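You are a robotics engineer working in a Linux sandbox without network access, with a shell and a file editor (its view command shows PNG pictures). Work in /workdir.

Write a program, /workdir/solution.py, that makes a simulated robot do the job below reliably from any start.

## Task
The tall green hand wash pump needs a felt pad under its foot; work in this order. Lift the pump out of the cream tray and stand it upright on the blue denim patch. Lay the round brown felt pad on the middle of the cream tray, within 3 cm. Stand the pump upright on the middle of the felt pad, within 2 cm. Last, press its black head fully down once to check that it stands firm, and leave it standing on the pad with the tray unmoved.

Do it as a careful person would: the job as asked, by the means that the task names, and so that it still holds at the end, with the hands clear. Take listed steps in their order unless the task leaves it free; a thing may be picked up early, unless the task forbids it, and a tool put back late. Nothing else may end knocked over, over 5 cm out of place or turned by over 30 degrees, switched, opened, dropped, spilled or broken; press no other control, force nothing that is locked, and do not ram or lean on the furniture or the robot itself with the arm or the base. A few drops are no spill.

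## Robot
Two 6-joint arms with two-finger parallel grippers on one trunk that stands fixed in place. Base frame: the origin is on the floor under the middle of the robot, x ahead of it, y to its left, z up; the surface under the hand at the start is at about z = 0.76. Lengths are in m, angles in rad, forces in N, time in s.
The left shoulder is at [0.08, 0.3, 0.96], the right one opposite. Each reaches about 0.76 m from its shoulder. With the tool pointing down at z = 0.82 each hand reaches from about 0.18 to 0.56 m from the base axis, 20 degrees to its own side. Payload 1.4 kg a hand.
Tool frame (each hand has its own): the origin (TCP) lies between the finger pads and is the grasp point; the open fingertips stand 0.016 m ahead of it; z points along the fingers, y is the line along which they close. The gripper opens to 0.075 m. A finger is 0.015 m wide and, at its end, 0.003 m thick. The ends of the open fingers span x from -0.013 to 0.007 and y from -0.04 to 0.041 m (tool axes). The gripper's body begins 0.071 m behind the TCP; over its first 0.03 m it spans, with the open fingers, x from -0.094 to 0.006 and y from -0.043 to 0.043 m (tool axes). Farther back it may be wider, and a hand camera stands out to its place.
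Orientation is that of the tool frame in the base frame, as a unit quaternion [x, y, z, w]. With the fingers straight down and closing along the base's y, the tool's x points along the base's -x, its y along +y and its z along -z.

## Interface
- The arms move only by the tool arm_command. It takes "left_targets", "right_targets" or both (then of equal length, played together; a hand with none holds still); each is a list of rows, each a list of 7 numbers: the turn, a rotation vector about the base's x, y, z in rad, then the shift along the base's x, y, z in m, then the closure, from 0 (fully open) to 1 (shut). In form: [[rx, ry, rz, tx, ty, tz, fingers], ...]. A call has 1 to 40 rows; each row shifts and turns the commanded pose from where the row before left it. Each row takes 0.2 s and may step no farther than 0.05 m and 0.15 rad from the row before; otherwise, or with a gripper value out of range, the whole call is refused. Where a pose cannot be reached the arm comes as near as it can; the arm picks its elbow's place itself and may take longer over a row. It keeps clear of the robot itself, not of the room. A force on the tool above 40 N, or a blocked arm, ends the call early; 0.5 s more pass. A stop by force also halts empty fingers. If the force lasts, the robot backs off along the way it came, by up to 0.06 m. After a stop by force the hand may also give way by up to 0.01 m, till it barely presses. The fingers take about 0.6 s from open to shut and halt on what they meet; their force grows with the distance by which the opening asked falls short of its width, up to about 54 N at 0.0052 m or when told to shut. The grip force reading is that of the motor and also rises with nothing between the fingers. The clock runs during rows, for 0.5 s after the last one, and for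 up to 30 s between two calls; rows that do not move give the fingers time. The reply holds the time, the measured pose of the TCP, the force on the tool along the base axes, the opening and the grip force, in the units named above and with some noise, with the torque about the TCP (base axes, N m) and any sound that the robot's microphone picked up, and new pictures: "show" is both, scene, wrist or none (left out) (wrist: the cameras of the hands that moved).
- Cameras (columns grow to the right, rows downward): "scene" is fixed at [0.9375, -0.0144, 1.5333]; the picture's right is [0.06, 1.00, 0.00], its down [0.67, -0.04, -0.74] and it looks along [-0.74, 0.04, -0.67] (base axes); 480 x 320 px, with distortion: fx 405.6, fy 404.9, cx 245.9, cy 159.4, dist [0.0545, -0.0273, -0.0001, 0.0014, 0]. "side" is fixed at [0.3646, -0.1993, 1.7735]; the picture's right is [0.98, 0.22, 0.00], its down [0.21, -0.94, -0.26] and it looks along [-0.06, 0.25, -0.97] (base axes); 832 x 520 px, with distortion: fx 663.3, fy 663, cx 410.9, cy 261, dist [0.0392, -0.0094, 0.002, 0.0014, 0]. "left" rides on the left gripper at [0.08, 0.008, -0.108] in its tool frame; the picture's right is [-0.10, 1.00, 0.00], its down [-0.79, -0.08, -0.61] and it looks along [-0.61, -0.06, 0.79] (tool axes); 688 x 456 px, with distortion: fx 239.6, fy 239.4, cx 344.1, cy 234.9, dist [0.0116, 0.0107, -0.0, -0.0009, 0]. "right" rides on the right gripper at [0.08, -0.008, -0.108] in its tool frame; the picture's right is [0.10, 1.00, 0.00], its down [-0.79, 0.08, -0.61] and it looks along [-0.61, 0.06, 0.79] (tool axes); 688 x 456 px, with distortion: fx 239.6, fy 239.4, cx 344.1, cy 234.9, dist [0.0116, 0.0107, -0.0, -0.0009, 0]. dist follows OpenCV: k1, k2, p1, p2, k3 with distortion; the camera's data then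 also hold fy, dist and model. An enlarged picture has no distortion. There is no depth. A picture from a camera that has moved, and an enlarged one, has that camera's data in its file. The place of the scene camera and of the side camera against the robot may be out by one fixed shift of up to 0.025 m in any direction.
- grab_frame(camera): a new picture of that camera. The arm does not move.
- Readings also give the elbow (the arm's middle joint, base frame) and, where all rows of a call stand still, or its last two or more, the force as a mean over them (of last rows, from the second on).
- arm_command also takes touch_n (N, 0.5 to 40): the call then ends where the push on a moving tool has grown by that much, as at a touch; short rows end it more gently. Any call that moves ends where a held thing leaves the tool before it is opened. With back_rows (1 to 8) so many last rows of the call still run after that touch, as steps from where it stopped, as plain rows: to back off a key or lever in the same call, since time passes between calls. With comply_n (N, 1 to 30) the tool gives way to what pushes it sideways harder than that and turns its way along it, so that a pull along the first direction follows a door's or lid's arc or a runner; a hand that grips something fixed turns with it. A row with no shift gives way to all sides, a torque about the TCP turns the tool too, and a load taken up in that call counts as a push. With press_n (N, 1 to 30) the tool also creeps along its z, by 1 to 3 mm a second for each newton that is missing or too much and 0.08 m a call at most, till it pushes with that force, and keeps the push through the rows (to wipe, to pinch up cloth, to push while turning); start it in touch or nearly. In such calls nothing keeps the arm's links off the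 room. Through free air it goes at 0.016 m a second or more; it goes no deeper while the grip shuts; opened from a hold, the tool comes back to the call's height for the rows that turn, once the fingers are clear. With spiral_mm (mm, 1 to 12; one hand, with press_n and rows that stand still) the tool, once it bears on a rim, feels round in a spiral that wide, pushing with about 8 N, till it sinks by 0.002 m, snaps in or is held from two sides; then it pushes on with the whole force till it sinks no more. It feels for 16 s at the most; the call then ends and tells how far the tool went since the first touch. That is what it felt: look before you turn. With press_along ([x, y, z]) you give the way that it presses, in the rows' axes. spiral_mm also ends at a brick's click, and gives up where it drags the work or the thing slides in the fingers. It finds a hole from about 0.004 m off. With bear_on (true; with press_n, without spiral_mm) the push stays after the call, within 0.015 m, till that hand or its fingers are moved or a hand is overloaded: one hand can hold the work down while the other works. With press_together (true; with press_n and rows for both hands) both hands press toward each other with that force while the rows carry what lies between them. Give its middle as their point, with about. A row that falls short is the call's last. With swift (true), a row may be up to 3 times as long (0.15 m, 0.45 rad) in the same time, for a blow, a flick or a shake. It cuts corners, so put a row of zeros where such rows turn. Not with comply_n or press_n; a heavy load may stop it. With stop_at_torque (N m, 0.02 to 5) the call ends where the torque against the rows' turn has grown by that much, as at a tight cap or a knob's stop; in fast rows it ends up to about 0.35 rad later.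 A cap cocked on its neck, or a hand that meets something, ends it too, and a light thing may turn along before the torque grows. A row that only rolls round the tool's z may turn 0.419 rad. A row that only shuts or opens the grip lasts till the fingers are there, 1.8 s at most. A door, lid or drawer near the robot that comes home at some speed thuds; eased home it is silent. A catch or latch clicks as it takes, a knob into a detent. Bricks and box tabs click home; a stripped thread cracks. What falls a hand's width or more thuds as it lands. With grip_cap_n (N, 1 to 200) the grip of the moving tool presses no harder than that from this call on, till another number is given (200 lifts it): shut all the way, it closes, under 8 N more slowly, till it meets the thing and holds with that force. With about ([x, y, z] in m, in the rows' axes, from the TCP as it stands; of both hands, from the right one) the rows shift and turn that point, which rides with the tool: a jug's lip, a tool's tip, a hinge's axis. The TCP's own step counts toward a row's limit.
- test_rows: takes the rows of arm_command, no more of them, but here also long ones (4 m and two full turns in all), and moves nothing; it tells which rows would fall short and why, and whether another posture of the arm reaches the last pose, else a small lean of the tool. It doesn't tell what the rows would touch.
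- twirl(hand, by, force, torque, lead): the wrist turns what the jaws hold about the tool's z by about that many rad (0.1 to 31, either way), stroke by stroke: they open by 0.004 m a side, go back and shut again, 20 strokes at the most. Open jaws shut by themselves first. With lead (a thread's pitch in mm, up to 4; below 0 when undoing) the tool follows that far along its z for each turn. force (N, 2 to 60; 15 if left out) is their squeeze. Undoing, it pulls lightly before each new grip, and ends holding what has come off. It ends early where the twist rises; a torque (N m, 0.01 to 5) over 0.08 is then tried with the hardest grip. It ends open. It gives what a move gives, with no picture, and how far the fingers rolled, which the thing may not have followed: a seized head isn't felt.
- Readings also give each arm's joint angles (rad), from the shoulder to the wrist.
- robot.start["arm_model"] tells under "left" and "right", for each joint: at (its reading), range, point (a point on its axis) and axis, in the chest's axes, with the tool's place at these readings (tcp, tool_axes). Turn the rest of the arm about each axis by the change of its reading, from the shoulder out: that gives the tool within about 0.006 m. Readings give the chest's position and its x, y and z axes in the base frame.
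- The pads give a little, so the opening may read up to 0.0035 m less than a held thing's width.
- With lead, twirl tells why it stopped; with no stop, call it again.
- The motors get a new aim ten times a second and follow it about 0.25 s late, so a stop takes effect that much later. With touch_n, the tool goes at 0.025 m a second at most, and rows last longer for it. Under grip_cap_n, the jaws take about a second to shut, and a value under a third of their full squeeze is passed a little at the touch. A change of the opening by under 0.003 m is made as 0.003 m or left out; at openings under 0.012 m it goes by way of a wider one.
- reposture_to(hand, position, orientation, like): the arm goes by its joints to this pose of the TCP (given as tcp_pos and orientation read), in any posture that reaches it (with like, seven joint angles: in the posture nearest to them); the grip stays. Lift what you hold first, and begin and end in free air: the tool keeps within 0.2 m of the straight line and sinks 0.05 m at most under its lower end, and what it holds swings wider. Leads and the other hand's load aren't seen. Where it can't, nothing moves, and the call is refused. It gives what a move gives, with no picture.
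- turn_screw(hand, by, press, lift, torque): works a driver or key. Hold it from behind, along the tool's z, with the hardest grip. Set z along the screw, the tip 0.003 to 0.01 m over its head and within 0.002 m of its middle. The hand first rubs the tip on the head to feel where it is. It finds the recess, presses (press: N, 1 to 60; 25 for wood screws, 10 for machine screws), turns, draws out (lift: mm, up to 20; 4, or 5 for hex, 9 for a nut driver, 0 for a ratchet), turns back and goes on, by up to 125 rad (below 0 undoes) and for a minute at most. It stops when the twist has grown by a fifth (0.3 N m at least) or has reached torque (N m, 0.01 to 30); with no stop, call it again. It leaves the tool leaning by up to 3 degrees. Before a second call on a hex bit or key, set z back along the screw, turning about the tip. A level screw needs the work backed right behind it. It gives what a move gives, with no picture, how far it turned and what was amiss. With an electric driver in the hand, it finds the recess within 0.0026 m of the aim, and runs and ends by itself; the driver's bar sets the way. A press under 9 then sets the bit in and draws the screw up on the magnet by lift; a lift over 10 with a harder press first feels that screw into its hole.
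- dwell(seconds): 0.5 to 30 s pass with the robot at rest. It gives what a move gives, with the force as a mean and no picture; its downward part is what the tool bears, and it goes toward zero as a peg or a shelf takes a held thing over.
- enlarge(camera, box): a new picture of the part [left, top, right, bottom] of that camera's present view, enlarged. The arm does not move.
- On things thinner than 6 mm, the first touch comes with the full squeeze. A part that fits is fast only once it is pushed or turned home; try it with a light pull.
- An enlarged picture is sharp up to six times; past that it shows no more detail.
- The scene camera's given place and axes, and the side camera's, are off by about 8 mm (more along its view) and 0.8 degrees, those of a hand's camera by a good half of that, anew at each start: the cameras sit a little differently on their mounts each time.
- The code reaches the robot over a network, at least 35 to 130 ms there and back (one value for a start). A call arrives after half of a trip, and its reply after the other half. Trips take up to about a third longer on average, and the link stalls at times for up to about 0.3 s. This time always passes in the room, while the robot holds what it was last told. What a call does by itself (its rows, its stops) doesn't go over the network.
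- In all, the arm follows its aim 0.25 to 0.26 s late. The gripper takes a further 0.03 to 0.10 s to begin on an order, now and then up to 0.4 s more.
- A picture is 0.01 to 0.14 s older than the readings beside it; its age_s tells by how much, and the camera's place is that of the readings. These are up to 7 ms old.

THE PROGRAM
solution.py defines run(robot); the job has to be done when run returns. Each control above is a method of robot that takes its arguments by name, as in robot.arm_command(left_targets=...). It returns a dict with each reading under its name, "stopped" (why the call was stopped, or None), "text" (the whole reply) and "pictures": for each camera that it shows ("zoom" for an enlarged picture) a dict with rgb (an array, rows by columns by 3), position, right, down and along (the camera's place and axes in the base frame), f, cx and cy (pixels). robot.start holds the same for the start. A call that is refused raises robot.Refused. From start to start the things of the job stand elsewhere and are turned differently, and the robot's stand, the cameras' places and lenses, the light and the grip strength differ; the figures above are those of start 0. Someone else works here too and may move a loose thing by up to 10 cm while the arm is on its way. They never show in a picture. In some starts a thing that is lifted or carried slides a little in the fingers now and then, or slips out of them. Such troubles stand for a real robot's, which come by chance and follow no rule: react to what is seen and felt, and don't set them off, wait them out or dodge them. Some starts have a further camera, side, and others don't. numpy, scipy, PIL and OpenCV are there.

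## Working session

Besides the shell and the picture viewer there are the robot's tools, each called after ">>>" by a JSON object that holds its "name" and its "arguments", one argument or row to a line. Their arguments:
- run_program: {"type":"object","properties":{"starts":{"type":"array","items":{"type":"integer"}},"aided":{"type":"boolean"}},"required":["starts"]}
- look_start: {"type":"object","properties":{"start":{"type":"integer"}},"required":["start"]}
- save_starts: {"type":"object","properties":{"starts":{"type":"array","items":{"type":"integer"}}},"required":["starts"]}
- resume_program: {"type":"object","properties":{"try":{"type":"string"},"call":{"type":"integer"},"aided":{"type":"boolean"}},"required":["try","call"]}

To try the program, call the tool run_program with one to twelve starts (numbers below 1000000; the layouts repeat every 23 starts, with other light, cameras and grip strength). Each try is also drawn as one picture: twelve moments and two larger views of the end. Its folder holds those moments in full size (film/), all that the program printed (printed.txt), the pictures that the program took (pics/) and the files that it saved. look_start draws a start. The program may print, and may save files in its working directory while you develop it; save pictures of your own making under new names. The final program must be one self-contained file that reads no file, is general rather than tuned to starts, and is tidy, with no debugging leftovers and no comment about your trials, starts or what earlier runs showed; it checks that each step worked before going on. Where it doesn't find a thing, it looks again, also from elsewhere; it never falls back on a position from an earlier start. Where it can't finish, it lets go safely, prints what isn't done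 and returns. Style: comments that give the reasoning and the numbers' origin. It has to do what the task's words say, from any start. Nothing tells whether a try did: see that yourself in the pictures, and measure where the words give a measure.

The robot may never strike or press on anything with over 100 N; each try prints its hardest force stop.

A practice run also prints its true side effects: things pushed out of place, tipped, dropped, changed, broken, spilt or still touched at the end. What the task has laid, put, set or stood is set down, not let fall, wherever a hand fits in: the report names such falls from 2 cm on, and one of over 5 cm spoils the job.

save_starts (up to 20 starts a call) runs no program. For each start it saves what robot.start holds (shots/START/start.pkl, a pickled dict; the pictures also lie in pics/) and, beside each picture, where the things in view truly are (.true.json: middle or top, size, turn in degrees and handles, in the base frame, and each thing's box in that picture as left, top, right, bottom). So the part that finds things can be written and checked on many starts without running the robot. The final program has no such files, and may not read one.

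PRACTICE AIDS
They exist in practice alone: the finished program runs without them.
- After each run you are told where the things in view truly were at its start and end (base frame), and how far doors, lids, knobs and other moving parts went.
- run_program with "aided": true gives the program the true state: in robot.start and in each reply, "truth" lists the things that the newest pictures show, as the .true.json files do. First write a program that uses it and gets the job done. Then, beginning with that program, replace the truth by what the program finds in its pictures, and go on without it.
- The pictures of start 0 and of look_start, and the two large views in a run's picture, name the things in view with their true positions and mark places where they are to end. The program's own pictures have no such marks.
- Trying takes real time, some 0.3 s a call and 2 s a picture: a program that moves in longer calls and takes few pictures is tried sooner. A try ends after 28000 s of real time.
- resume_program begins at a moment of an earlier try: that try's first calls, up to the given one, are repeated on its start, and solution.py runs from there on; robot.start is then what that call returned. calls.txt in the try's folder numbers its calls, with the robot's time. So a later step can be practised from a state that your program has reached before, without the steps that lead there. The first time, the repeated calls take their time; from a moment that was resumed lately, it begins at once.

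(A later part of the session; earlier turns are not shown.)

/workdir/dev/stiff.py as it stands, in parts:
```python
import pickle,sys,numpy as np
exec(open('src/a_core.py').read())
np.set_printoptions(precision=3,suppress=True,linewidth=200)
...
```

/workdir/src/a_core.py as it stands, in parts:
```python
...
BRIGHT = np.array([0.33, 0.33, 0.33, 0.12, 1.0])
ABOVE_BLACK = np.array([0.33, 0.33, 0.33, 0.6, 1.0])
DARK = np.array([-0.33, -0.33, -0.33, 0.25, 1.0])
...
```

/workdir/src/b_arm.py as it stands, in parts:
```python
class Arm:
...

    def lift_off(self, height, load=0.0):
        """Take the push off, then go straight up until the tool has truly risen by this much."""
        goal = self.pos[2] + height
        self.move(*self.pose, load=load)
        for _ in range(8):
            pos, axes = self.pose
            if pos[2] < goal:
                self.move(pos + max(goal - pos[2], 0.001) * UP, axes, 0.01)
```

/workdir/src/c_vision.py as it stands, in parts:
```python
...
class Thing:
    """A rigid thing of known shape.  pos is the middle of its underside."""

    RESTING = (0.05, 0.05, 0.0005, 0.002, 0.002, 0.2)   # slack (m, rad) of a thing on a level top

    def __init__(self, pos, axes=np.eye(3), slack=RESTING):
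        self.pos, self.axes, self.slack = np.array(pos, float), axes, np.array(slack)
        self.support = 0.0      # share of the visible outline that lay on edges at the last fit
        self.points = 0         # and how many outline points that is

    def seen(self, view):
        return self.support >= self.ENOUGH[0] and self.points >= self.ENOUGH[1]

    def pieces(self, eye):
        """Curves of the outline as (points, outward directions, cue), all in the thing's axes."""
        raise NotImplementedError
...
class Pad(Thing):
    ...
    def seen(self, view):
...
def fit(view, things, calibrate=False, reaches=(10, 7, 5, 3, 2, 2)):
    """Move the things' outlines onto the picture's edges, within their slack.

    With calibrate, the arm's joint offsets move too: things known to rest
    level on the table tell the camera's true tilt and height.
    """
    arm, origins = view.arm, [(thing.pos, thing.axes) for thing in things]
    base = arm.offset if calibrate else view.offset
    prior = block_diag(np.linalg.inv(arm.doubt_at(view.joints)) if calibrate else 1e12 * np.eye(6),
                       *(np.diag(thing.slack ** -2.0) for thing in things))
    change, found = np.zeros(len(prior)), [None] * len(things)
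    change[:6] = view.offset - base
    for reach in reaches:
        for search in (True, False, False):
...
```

```bash
cd /workdir && head -c 29000 src/d_job.py
```

```text
# Spots at which each camera looks in turn while searching; together they cover the work area.
LOOKOUTS = {"left": np.array([[0.48, 0.05, TABLE], [0.48, 0.28, TABLE], [0.45, -0.15, TABLE]]),
            "right": np.array([[0.48, 0.02, TABLE], [0.48, -0.22, TABLE], [0.45, 0.15, TABLE]])}
TIP = np.array([0.003, 0.0, 0.016])         # the fingers' leading corner, in the tool's axes
HOLD_HEIGHT = 0.105                         # high on the bottle's straight part, so that it hangs
PUMP_WEIGHT = 2.7                           # N, from the arm's sag with the pump in hand
CARRY_HEIGHT = TABLE + Tray.RIM + 0.018     # the foot just clears the rim, so a slip ends low
STROKE = 0.013                              # the head's travel: the bare stem's length
SETBACKS = 12                               # so many may happen before the job is given up


def apart(a, b):
    """Level distance."""
    return np.linalg.norm((a - b)[:2])


class Job:
    """The steps of the job, and what is known of the things meanwhile."""

    def __init__(self, robot):
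        self.left, self.right = Arm(robot, "left"), Arm(robot, "right")
        for arm in (self.left, self.right):
            arm.mount_error = mount_error(View(arm, robot.start["pictures"][arm.side]))
        # Until a thing has been seen, its place only says where to look first.
        middle, side = LOOKOUTS["left"][:2]
        self.pump, self.tray, self.pad = Pump(middle + Tray.FLOOR * UP), Tray(middle), Pad(side)
        self.denim = self.tray_at_start = None
        self.between = np.zeros(3)      # a place as the left arm has it, less as the right arm has it
        self.at_tray = {}               # for each arm, the view that calibrated it at the tray
        self.held = None                # while the pump is held: its foot and axes in the tool's axes
        self.lean = None                # the right hand's lean for this hold
        self.collar = None              # where the collar showed as the hold began
        self.stood_at = None            # the pump on the pad, as the waiting right camera has it
        self.pressed = False

    # ---- Seeing

    def look(self, arm, *things, anywhere=False):
        """Take a picture and find the things afresh; the view if all of them show, else None."""
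        view, found = arm.view(), []
        for thing in things:
            # Someone may have moved it by 0.1 m.
            area = WORK_AREA if anywhere else (thing.pos[:2] - 0.12, thing.pos[:2] + 0.12)
            if locate(view, thing, *area, found):
                found.append(thing)
        if found:
            arm.adopt(view)
        return view if len(found) == len(things) else None

    def watch(self, arm, point, back=0.2):
        """Hold the camera so that it sees a point aslant: outlines seen from above are ambiguous."""
        yaw = arm.bearing(point)
        for distance in back + np.array([0, -0.04, 0.04, -0.08, 0.08, 0.12, 0.16]):
            pos = np.r_[(point - distance * heading(yaw))[:2], OVERHEAD - 0.015]
            axes = tool_axes(yaw, np.radians(35))
            if arm.spare(pos, axes) > 0.05:
                break
        if np.linalg.norm(pos - arm.pos) > 0.02:
            arm.travel(pos, axes, self.pump.pos)

    def watch_tray(self):
        """Bring the left camera back to its view of the tray: the same posture has the same errors."""
        self.left.adopt(self.at_tray["left"])
        self.watch(self.left, self.tray.pos)

    def find(self, arm, *things):
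        """Look from where the hand is, then from other places, until all the things show."""
        view = self.look(arm, *things)
        for spot in (things[0].pos, *LOOKOUTS[arm.side]):
            if view:
                break
            self.watch(arm, spot, 0.17)
            view = self.look(arm, *things, anywhere=True)
        if not view:
            names = (type(thing).__name__.lower() for thing in things)
            raise Setback("can't see the " + " and the ".join(names))
        return view

    def find_patch(self):
        """Have the left camera find the denim patch, from far enough back to leave the right hand room."""
        beside = self.tray.pos + [0, -0.3, 0]
        for spot, back in ((self.denim, 0.36), (self.denim, 0.3), (self.tray.pos, 0.24), (beside, 0.36)):
            if spot is not None:
                self.watch(self.left, spot, back)
                denim = find_denim(self.left.view())
                if denim is not None:
                    self.denim = denim
                    return
        raise Setback("can't see the denim patch")

    def survey(self):
        """Find the things, and relate the two arms by way of the tray."""
        self.watch(self.left, LOOKOUTS["left"][0], 0.23)
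        self.look(self.left, self.pump, self.tray, self.pad, anywhere=True)
        self.watch(self.left, self.tray.pos)
        self.at_tray["left"] = self.find(self.left, self.pump, self.tray)
        self.tray_at_start, self.denim = self.tray.pos, find_denim(self.at_tray["left"])
        if self.denim is None:
            self.find_patch()
        tray = copy.copy(self.tray)
        self.watch(self.right, self.pump.pos, 0.16)
        self.find(self.right, self.pump, tray)
        self.between = (self.tray.pos - tray.pos) * [1, 1, 0]

    # ---- Moving the pump (right hand)

    def facing(self, point, back, lean):
        """The right hand's pose this far short of a point; drawn back, it may lean less to stay in reach."""
        yaw = self.right.bearing(point)
        for less in np.radians([0, 10, 20, 30] if back else [0]):
            pose = point - back * heading(yaw), tool_axes(yaw, lean - less)
            if self.right.spare(*pose) > 0:
                break
        return pose

    def grasp_pump(self, goal):
        """Take the bottle from the side, looking again at each stage of the approach."""
        arm = self.right
        self.find(arm, self.pump)
        # About 60 degrees keeps the gripper's body off the head and its camera off the table.
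        self.lean = max(np.radians([60, 70, 50]), key=lambda lean: min(0.1, *(
            arm.spare(*self.facing(place + HOLD_HEIGHT * UP, 0, lean)) for place in (self.pump.pos, goal))))
        for back, rise in ((0.11, 0.03), (0.055, 0.0), (0.0, 0.0)):
            aimed = self.pump.pos
            pose = self.facing(aimed + (HOLD_HEIGHT + rise) * UP, back, self.lean)
            if rise:
                arm.travel(*pose, aimed)
            else:
                arm.go(*pose, 0.003 + back / 20)
            view = self.look(arm, self.pump)
            if not view or apart(self.pump.pos, aimed) > 0.008 + back / 5:
                raise Setback("the pump isn't where it was")
        arm.go(*self.facing(self.pump.pos + HOLD_HEIGHT * UP, 0, self.lean), 0.003)
        arm.shut(40)    # many times the pump's weight, so that it doesn't swing in the fingers
        tcp, tool = arm.pose
        self.held, self.collar = ((self.pump.pos - tcp) @ tool, tool.T), None
        self.see_in_hand()
        if self.tray.inside(self.pump.pos + self.between) > 0:
            # The pump comes back to this spot, so this is the place to relate the two arms exactly.
            self.spy()
            self.at_tray["right"] = view

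    def holds_pump(self):
        return self.held is not None and abs(self.right.width - 2 * Pump.RADIUS) < 0.005

    def held_pump(self):
        tcp, tool = self.right.pose
        return Pump(tcp + tool @ self.held[0], tool @ self.held[1])

    def see_in_hand(self):
        """Check the hold, and follow the pump if it has slid down in the fingers."""
        if not self.holds_pump():
            raise Setback("the pump isn't in the fingers")
        shift = self.held_pump().collar_shift(self.right.view())
        if shift is not None:
            self.collar = shift if self.collar is None else self.collar
            foot, axes = self.held
            self.held = foot + (shift - self.collar) * axes[:, 2], axes

    def spy(self):
        """Where the left camera sees the foot of the held pump, while that stands on something.

        The holding hand's camera sees neither the foot nor what is under it.
        """
        felt = self.held_pump().pos
        self.watch_tray()
        pump = HeldPump(np.r_[(felt + self.between)[:2], self.pump.pos[2]], slack=HeldPump.STANDING)
        if not locate(self.left.view(), pump, pump.pos[:2] - 0.04, pump.pos[:2] + 0.04, calibrate=False):
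            raise Setback("the left camera can't see the held pump")
        self.between = (pump.pos - felt) * [1, 1, 0]
        return pump.pos

    def holding_pose(self, foot):
        """The right hand's pose that has the held pump upright with its foot here."""
        axes = tool_axes(self.right.bearing(foot), self.lean)
        axes = turn(np.cross(axes @ self.held[1][:, 2], UP)) @ axes
        return foot - axes @ self.held[0], axes

    def carry(self, place=None):
        """Bring the pump at carrying height over a place that the left camera has seen, or just lift it."""
        foot = self.held_pump().pos if place is None else place - self.between
        self.right.go(*self.holding_pose(np.r_[foot[:2], CARRY_HEIGHT]), 0.004, 0.015, PUMP_WEIGHT)
        self.see_in_hand()

    def set_down(self, place):
        """Lower the pump onto a place that the left camera has seen, until that bears its weight."""
        arm, foot = self.right, place - self.between
        arm.go(*self.holding_pose(foot + 0.018 * UP), 0.003, 0.012)
        self.see_in_hand()
        if not arm.touch_down(*self.holding_pose(foot), PUMP_WEIGHT, 0.03):
            raise Setback("the pump met nothing to stand on")
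        self.pump = Pump(np.r_[self.held_pump().pos[:2], foot[2]])

    def let_go(self):
        """Open in stages, so that the bent wrist can't flick the pump as it springs back; then withdraw."""
        arm = self.right
        self.held = None
        for gap in (0.004, 0.004, 0.009):
            arm.open_to(2 * Pump.RADIUS + gap)
        arm.open_to(Arm.WIDEST)
        pos = arm.pos
        arm.go(*self.facing(pos + 0.005 * UP, 0.055, self.lean), 0.01, 0.015)
        arm.go(*self.facing(pos + 0.03 * UP, 0.11, self.lean))

    def pump_to_denim(self):
        self.grasp_pump(self.denim)
        self.carry()
        for _ in range(3):      # follow the patch if it has been moved meanwhile
            aimed = self.denim
            self.carry(aimed)
            self.find_patch()
            if apart(self.denim, aimed) < 0.015:
                break
        self.set_down(self.denim)
        self.let_go()
        # Denim has to show all round the near half of the foot, which the pump itself doesn't hide.
        view = self.find(self.right, self.pump)
        ring = self.pump.pos + 0.032 * heading(self.right.bearing(self.pump.pos) + np.linspace(1.4, 4.9, 16))
        if view.denim_at(ring).sum() < 0.7 * view.shows(view.project(ring)).sum():
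            raise Setback("the pump isn't on the denim patch")

    def pump_to_pad(self):
        """The pad is narrower than the foot: the pump stands level only within 0.014 m of its middle."""
        arm = self.right
        self.grasp_pump(self.tray.pos)
        for allowed in (0.005, 0.006, 0.008, 0.008):
            self.carry()
            if "right" in self.at_tray:
                arm.adopt(self.at_tray["right"])
            # Look at the pad at the last moment, with the pump waiting beside it and not hiding it.
            self.carry(self.tray.pos + self.tray.axes @ [0, -0.06, 0])
            if self.pad_off_middle() > 0.022:
                raise Undone("the pad has left the middle of the tray")
            top = np.r_[self.pad.pos[:2], TABLE + Tray.FLOOR + Pad.HEIGHT]
            self.carry(top)
            self.set_down(top)
            if apart(self.spy(), top) < allowed:
                break
            arm.lift_off(0.008, PUMP_WEIGHT)
        else:
            raise Setback("the pump keeps missing the middle of the pad")
        self.let_go()
        pump = Pump(top)
        if not locate(self.left.view(), pump, top[:2] - 0.05, top[:2] + 0.05, calibrate=False):
            raise Setback("the pump isn't standing upright on the pad")
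        if apart(pump.pos, top) > 0.009:    # leaves room for the 0.004 that pressing may shift it
            raise Setback("the pump isn't on the middle of the pad")
        self.watch(arm, self.pump.pos)
        self.find(arm, self.pump)
        self.stood_at, self.pump = self.pump.pos, pump

    def pump_has_stayed(self):
        """The right camera doesn't move once the pump is on the pad, so it shows even a small shift."""
        pump = Pump(self.stood_at)
        return self.look(self.right, pump) and apart(pump.pos, self.stood_at) < 0.007

    # ---- Laying the pad (left hand)

    def tip_pose(self, place, lean, twist=0.0):
        """The left hand's pose with its fingertips at a place, headed twist off the arm's own way."""
        axes = tool_axes(self.left.bearing(place) + twist, lean)
        return place - axes @ TIP, axes

    def pad_grip(self, view, opening):
        """The lean and twist with which the left hand has most room round the pad."""
        arm, pad, choices = self.left, self.pad.pos, []
        others = clutter(view, pad, 0.16)
        others = others[(self.tray.inside(others) < -0.04) & (np.linalg.norm(others - pad, axis=1) > 0.025)]
        for lean in np.radians([25, 35, 45]):       # leaning lets the camera see the fingers' goal
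            if arm.spare(*self.tip_pose(self.tray.pos + 0.06 * UP, lean)) < 0.1:
                continue
            for twist in np.radians(np.arange(-100, 101, 20)):
                pos, axes = self.tip_pose(pad, lean, twist)
                if min(arm.spare(pos, axes), arm.spare(pos + 0.07 * UP, axes)) < 0.05:
                    continue
                skin = pos + Fingers.skin(opening) @ axes.T
                height = skin[:, 2] - TABLE
                room = np.hypot(self.tray.inside(skin), np.maximum(height - Tray.RIM, 0)).min()
                if len(others):     # their height doesn't show, so take 0.06 m for it
                    across = np.linalg.norm((skin[:, None] - others)[..., :2], axis=-1).min(1)
                    room = min(room, np.hypot(across, np.maximum(height - 0.06, 0)).min())
                # 0.018 m of room is ample; given that, take the plainest pose.
                choices.append((min(room, 0.018) - 0.003 * abs(twist) - 0.01 * lean, lean, twist))
        if not choices:
            raise Setback("the pad is out of reach")
        return max(choices)[1:]

    def holds_pad(self):
        # The opening reads about 0.002 m less than what is held.
        return self.left.closure == 1 and abs(self.left.width - 2 * Pad.RADIUS + 0.002) < 0.005

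    def pad_off_middle(self):
        self.watch_tray()
        self.at_tray["left"] = self.find(self.left, self.pad, self.tray)
        return apart(self.pad.pos, self.tray.pos)

    def leave_pad(self, pos, axes, below=0.015):
        """Set the pad down; open just off the surface, as fingers that bear on the tray would drag it."""
        arm = self.left
        arm.touch_down(pos, axes, 1.0, below)
        arm.lift_off(0.0025)
        arm.open_to(2 * Pad.RADIUS + 0.008)
        arm.go(arm.pos + 0.05 * UP, arm.pose[1], 0.01, 0.015)
        arm.open_to(Arm.WIDEST)

    def lay_pad(self):
        arm, opening = self.left, 2 * Pad.RADIUS + 0.016
        self.watch(arm, self.pad.pos, 0.12)
        view = self.find(arm, self.pad, self.tray)
        self.pad.pos[2] = TABLE + Tray.FLOOR * (self.tray.inside(self.pad.pos) > 0)
        lean, twist = self.pad_grip(view, opening)
        # Only the way from pad to tray is kept: it stays true while closer looks refine the pad's place.
        to_middle = np.r_[(self.tray.pos - self.pad.pos)[:2], TABLE + Tray.FLOOR - self.pad.pos[2]]
        arm.open_to(opening)
        for rise in (0.07, 0.018):
            aimed = self.pad.pos
            arm.travel(*self.tip_pose(aimed + rise * UP, lean, twist), self.pump.pos, 0.002 + rise / 25)
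            if not self.look(arm, self.pad) or apart(self.pad.pos, aimed) > 0.004 + rise / 5:
                raise Setback("the pad isn't where it was")
        # The pad is thinner than the arm is exact, so the fingers feel for the table and shut along it.
        if not arm.touch_down(*self.tip_pose(self.pad.pos, lean, twist), 1.5):
            raise Setback("the fingers didn't reach the table")
        arm.lift_off(0.0003)
        arm.shut(10)    # gently, as felt squashes
        middle = self.pad.pos + to_middle
        for place, height, turned in ((self.pad.pos, Tray.RIM + 0.013, twist), (middle, Tray.RIM + 0.013, 0),
                                      (middle, Tray.FLOOR + 0.016, 0)):
            if not self.holds_pad():
                raise Setback("the pad isn't in the fingers")
            arm.go(*self.tip_pose(np.r_[place[:2], TABLE + height], lean, turned), 0.0035, 0.02)
        self.pad = Pad(middle)
        self.leave_pad(*self.tip_pose(middle, lean))
        if self.pad_off_middle() > 0.018:   # 0.03 is allowed; the rest is for the camera's error
            raise Setback("the pad isn't on the middle of the tray")

    # ---- Pressing the head (left hand)

    def tip_depth(self):
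        """How far the left fingertips are below the top of the unpressed head, as their camera sees it."""
        view = self.left.view()
        pump = Pump(self.pump.pos, slack=(0.004, 0.004, 0.01, 0.02, 0.02, 0.02))
        fit(view, [pump])
        return Pump.TOP - (view.tcp + view.tool @ TIP - pump.pos) @ pump.axes[:, 2]

    def touch_head(self):
        """Rest the shut fingers on the middle of the head; returns the TCP's place there."""
        arm = self.left
        for lean in np.radians([35, 40, 45, 50, 60]):   # the steeper the hand, the stiffer it presses
            if arm.spare(*self.tip_pose(self.pump.pos + (Pump.TOP + 0.03) * UP, lean)) > 0.15:
                break
        arm.shut(30)
        for back, rise in ((0.06, 0.03), (0.0, 0.016), (0.0, 0.008)):
            if not self.pump_has_stayed():
                raise Undone("the pump has left the pad")
            aimed = self.pump.pos
            above = aimed + (Pump.TOP + rise) * UP - back * heading(arm.bearing(aimed))
            arm.go(*self.tip_pose(above, lean), 0.003 + back / 20, 0.02)
            if not self.look(arm, self.pump) or apart(self.pump.pos, aimed) > 0.012:
                raise Setback("the pump isn't where it was")
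        for rise in (0.004, 0.0):
            pos, axes = self.tip_pose(self.pump.pos + (Pump.TOP + rise) * UP, lean)
            arm.move(pos, axes, 0.01)
        return pos

    def press_head(self):
        """One stroke, by load instead of by distance, with the fingertips kept over the pump's axis.

        Under the 12 N that the stroke takes, the arm bends by several
        centimetres, much of it sideways, which would tip the pump off the pad.
        """
        arm, touch = self.left, self.touch_head()
        depths, sink, bottomed = [], 0.001, False
        for load in np.linspace(0, min(arm.hardest_push(), 17), 13)[1:]:
            before, axes = arm.pose
            arm.move(np.r_[touch[:2], before[2] - sink], axes, 0.01, -load)
            sink = np.clip(before[2] - arm.pos[2], 0.0005, 0.003)
            depths.append(self.tip_depth())
            self.pressed = self.pressed or depths[-1] > STROKE / 3
            # Fully down: about a stroke deep, and the last 3 N have taken it no further.
            bottomed = len(depths) > 2 and depths[-1] > STROKE - 0.003 and depths[-1] - depths[-3] < 0.001
            if bottomed or depths[-1] > 2 * STROKE:     # as deep as that, the fingers have slid off
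                break
        for _ in range(15):
            load = max(load - 3, 0)
            arm.move(np.r_[touch[:2], arm.pos[2] + 0.0035], arm.pose[1], 0.012, -load)
            if load == 0 and arm.pos[2] > touch[2] + 0.007:
                break
        arm.go(touch + 0.025 * UP, arm.pose[1], 0.005, 0.012)
        self.watch_tray()
        if not bottomed and not STROKE - 0.0015 < depths[-1] < STROKE + 0.003:
            raise Setback("the head didn't go fully down")

    def check_end(self):
        if not self.pump_has_stayed():
            raise Setback("the pump didn't stay on the middle of the pad")
        self.find(self.left, self.pump, self.tray)
        if apart(self.tray.pos, self.tray_at_start) > 0.02:     # the camera has it to about 0.01
            raise Setback("the tray isn't where it was at first")

    # ---- After a setback

    def free_left(self):
        """Set down the pad if it is held, and lift the fingers clear."""
        arm = self.left
        if self.holds_pad():
            self.leave_pad(*arm.pose, 0.06)
        pos, axes = arm.pose
        arm.go(pos + np.clip(OVERHEAD - pos[2], 0, 0.06) * UP, axes, 0.01, 0.025, load=0)
        arm.open_to(Arm.WIDEST)

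    def free_right(self):
        """Stand the pump on the denim if it is held, and let go of whatever else the fingers have."""
        if self.holds_pump():
            self.carry()
            self.carry(self.denim)
            self.set_down(self.denim)
        elif self.held is not None:     # it has slipped out, and is to be looked for under the hand
            self.pump = Pump(np.r_[self.held_pump().pos[:2], self.pump.pos[2]])
        if self.right.closure > 0:
            self.let_go()

    def free_hands(self):
        for free in (self.free_left, self.free_right):
            for _ in range(3):
                try:
                    free()
                    break
                except Setback as setback:
                    print(f"While letting go: {setback}.")


def run(robot):
    job = Job(robot)
    steps = [(job.survey, "find the things"),
             (job.pump_to_denim, "stand the pump on the denim patch"),
             (job.lay_pad, "lay the pad on the middle of the tray"),
             (job.pump_to_pad, "stand the pump on the middle of the pad"),
             (job.press_head, "press the pump's head fully down"),
             (job.check_end, "leave the pump on the pad with the tray unmoved")]
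    done = setbacks = 0
    while done < len(steps):
        try:
            steps[done][0]()
            done += 1
        except Setback as setback:
            print(f"Setback: {setback}.")
            job.free_hands()
            done -= isinstance(setback, Undone)
            setbacks += 1
            if job.pressed or setbacks > SETBACKS:      # the head is pressed only once
                print("Not done:", "; ".join(what for _, what in steps[done:]) + ".")
                return
    print("Finished.")
```

```bash
cd /workdir && cp -r src src_v3 && python3 - <<'P'
import re
def sub(f, a, b):
    s=open(f).read(); assert s.count(a)==1,(f,a,s.count(a)); open(f,'w').write(s.replace(a,b))
sub('src/d_job.py', """            self.collar = shift if self.collar is None else self.collar
""", """            self.collar = shift if self.collar is None else max(self.collar, shift)     # it can't slide up
""")
sub('src/d_job.py', "# where the collar showed as the hold began", "# where the collar shows while the pump hasn't slid")
sub('src/d_job.py', "        arm.lift_off(0.0003)\n", "        arm.lift_off(0.0003, steps=2)   # more would wind the arm up till it jumps above the pad\n")
sub('src/d_job.py', "(0.005, 0.006, 0.008, 0.008)", "(0.004, 0.005, 0.007, 0.008)")
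sub('src/b_arm.py', "def lift_off(self, height, load=0.0):", "def lift_off(self, height, load=0.0, steps=8):")
sub('src/b_arm.py', "        for _ in range(8):\n            pos, axes = self.pose", "        for _ in range(steps):\n            pos, axes = self.pose")
sub('src/a_core.py', "ABOVE_BLACK = np.array([0.33, 0.33, 0.33, 0.6, 1.0])", "ABOVE_BLACK = np.array([0.33, 0.33, 0.33, 0.6, 1.0])    # green against the collar steps by 0.6 or more")
sub('src/c_vision.py', '''    """A rigid thing of known shape.  pos is the middle of its underside."""
''', '''    """A rigid thing of known shape.  pos is the middle of its underside.

    Each kind has a MARGIN, how far either side of its outline the coarse search
    compares colours (about half its narrowest part), and ENOUGH, the share and
    number of outline points that must lie on edges for it to count as seen.
    """
''')
sub('src/c_vision.py', '''    level on the table tell the camera's true tilt and height.
''', '''    level on the table tell the camera's true tilt and height.  Returns the
    strain: how unlikely it is, given the slack, that all had to move so far.
''')
P
./build.sh && cat dev/hook.py | head -60
```

```text
1261 lines


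# ======== development hooks ========
import pickle as _pk, traceback as _tb, sys as _sys, os as _os
np.set_printoptions(precision=1, suppress=True, linewidth=220)
_L = []; _F = None; _N = [0]; _TR = {}
def _w(*a): print(*a, file=_F); _F.flush()
def _truth(t):
    s = ''
    if 'pump' in t:
        ax = np.array(t['head']['axis']) if 'head' in t else np.array([0, 0, -1.])
        s += 'foot %s tilt %s/%d ' % ((np.array(t['pump']['centre']) + 0.076 * ax) * 1000, (-ax[:2] * 57.3).round() + 0, t['pump']['tilt'])
    if 'head' in t and t['head']['now']: s += 'head %s ' % t['head']['now']
    for n in ('pad', 'tray', 'denim'):
        if n in t: s += '%s %s ' % (n, (np.array(t[n]['centre'])[:3 if n == 'pad' else 2] * 1000).round().astype(int))
    return s
class _R:
    def __init__(s, r): s.r = r; s.start = r.start; s.Refused = r.Refused; s.n = 0; s.last = r.start; s.tr(r.start)
    def tr(s, r):
        for t in r.get('truth') or []: _TR[t['name']] = t
    def __getattr__(s, name):
        def f(**k):
            r = getattr(s.r, name)(**k); s.n += 1; _N[0] = s.n; s.tr(r)
            if 'time' in r: s.last = r
            if r.get('stopped'): _w('   !! STOPPED', r['stopped'])
            for key in r:
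                if 'sound' in key or 'short' in key or 'hear' in key or 'reach' in key: _w('   !!', key, r[key])
            if name == 'grab_frame':
                tt = [(n, _TR[m]) for n, m in (('pump', 'hand wash pump'), ('pad', 'felt pad'), ('head', 'hand wash pump head'), ('tray', 'guest tray'), ('denim', 'denim patch')) if any(t['name'] == m for t in r.get('truth') or [])]
                _w(s.n, 'PIC', k['camera'], _truth(dict(tt)))
            _L.append((name, k, {a: b for a, b in r.items() if a != 'pictures'}))
            return r
        return f
def _draw(view, things, sc=2):
    im = np.clip(view.rgb - 12, 0, 255).astype(np.uint8)[..., ::-1].copy()
    im = cv2.resize(im, None, fx=sc, fy=sc, interpolation=cv2.INTER_CUBIC)
    T = lambda a: tuple(np.clip((a + .5) * sc - .5, -99, 9999).round().astype(int).tolist())
    for t in things:
        _, px, n, cues = t.outline(view); o, w = view.edges(px, n, cues, 2); sh = t.visible(view, px)
        for a, oo, ww, s in zip(px, o, w, sh):
            if s: cv2.circle(im, T(a), 1, (255, 0, 0) if ww > 0 and abs(oo) < 1.2 else (0, 0, 255), -1)
    return im
_move = Arm.move
def _move2(s, pos, axes, *a, **k):
    p0 = s.pos; r = _move(s, pos, axes, *a, **k); p, R = s.pose; l = s.robot.last
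    _w(_N[0], s.side[0], 'mv', ((pos - p0) * 1000), 'at', p * 1000, 'err', (p - pos) * 1000, np.degrees(turn_between(axes, R)), 'F', np.array(l[s.side + '_contact_force']), 'w %.1f' % (s.width * 1000))
    return r
Arm.move = _move2
_send = Arm.send
def _send2(s, steps, *a, **k):
    r = _send(s, steps, *a, **k)
    if not np.any(steps): _w(_N[0], s.side[0], 'grip', '%.2f' % s.closure, 'w %.1f' % (s.width * 1000), s.robot.last[s.side + '_grip_force'], 'at', s.pos * 1000)
    return r
Arm.send = _send2
_V = []
_vinit = View.__init__
def _vinit2(s, arm, pic):
    _vinit(s, arm, pic); s.n = _N[0]; s.things = {}; s.tcp0, s.tool0 = s.tcp, s.tool
    s.rec = dict(n=s.n, side=arm.side, pic={**pic, 'rgb': cv2.imencode('.png', np.asarray(pic['rgb']))[1]}, arm={k: copy.deepcopy(v) for k, v in vars(arm).items() if k not in ('robot', 'chain')}, truth=copy.deepcopy(_TR), calls=[])
    _flush(); _V.append(s); _RECS.append(s.rec)
```

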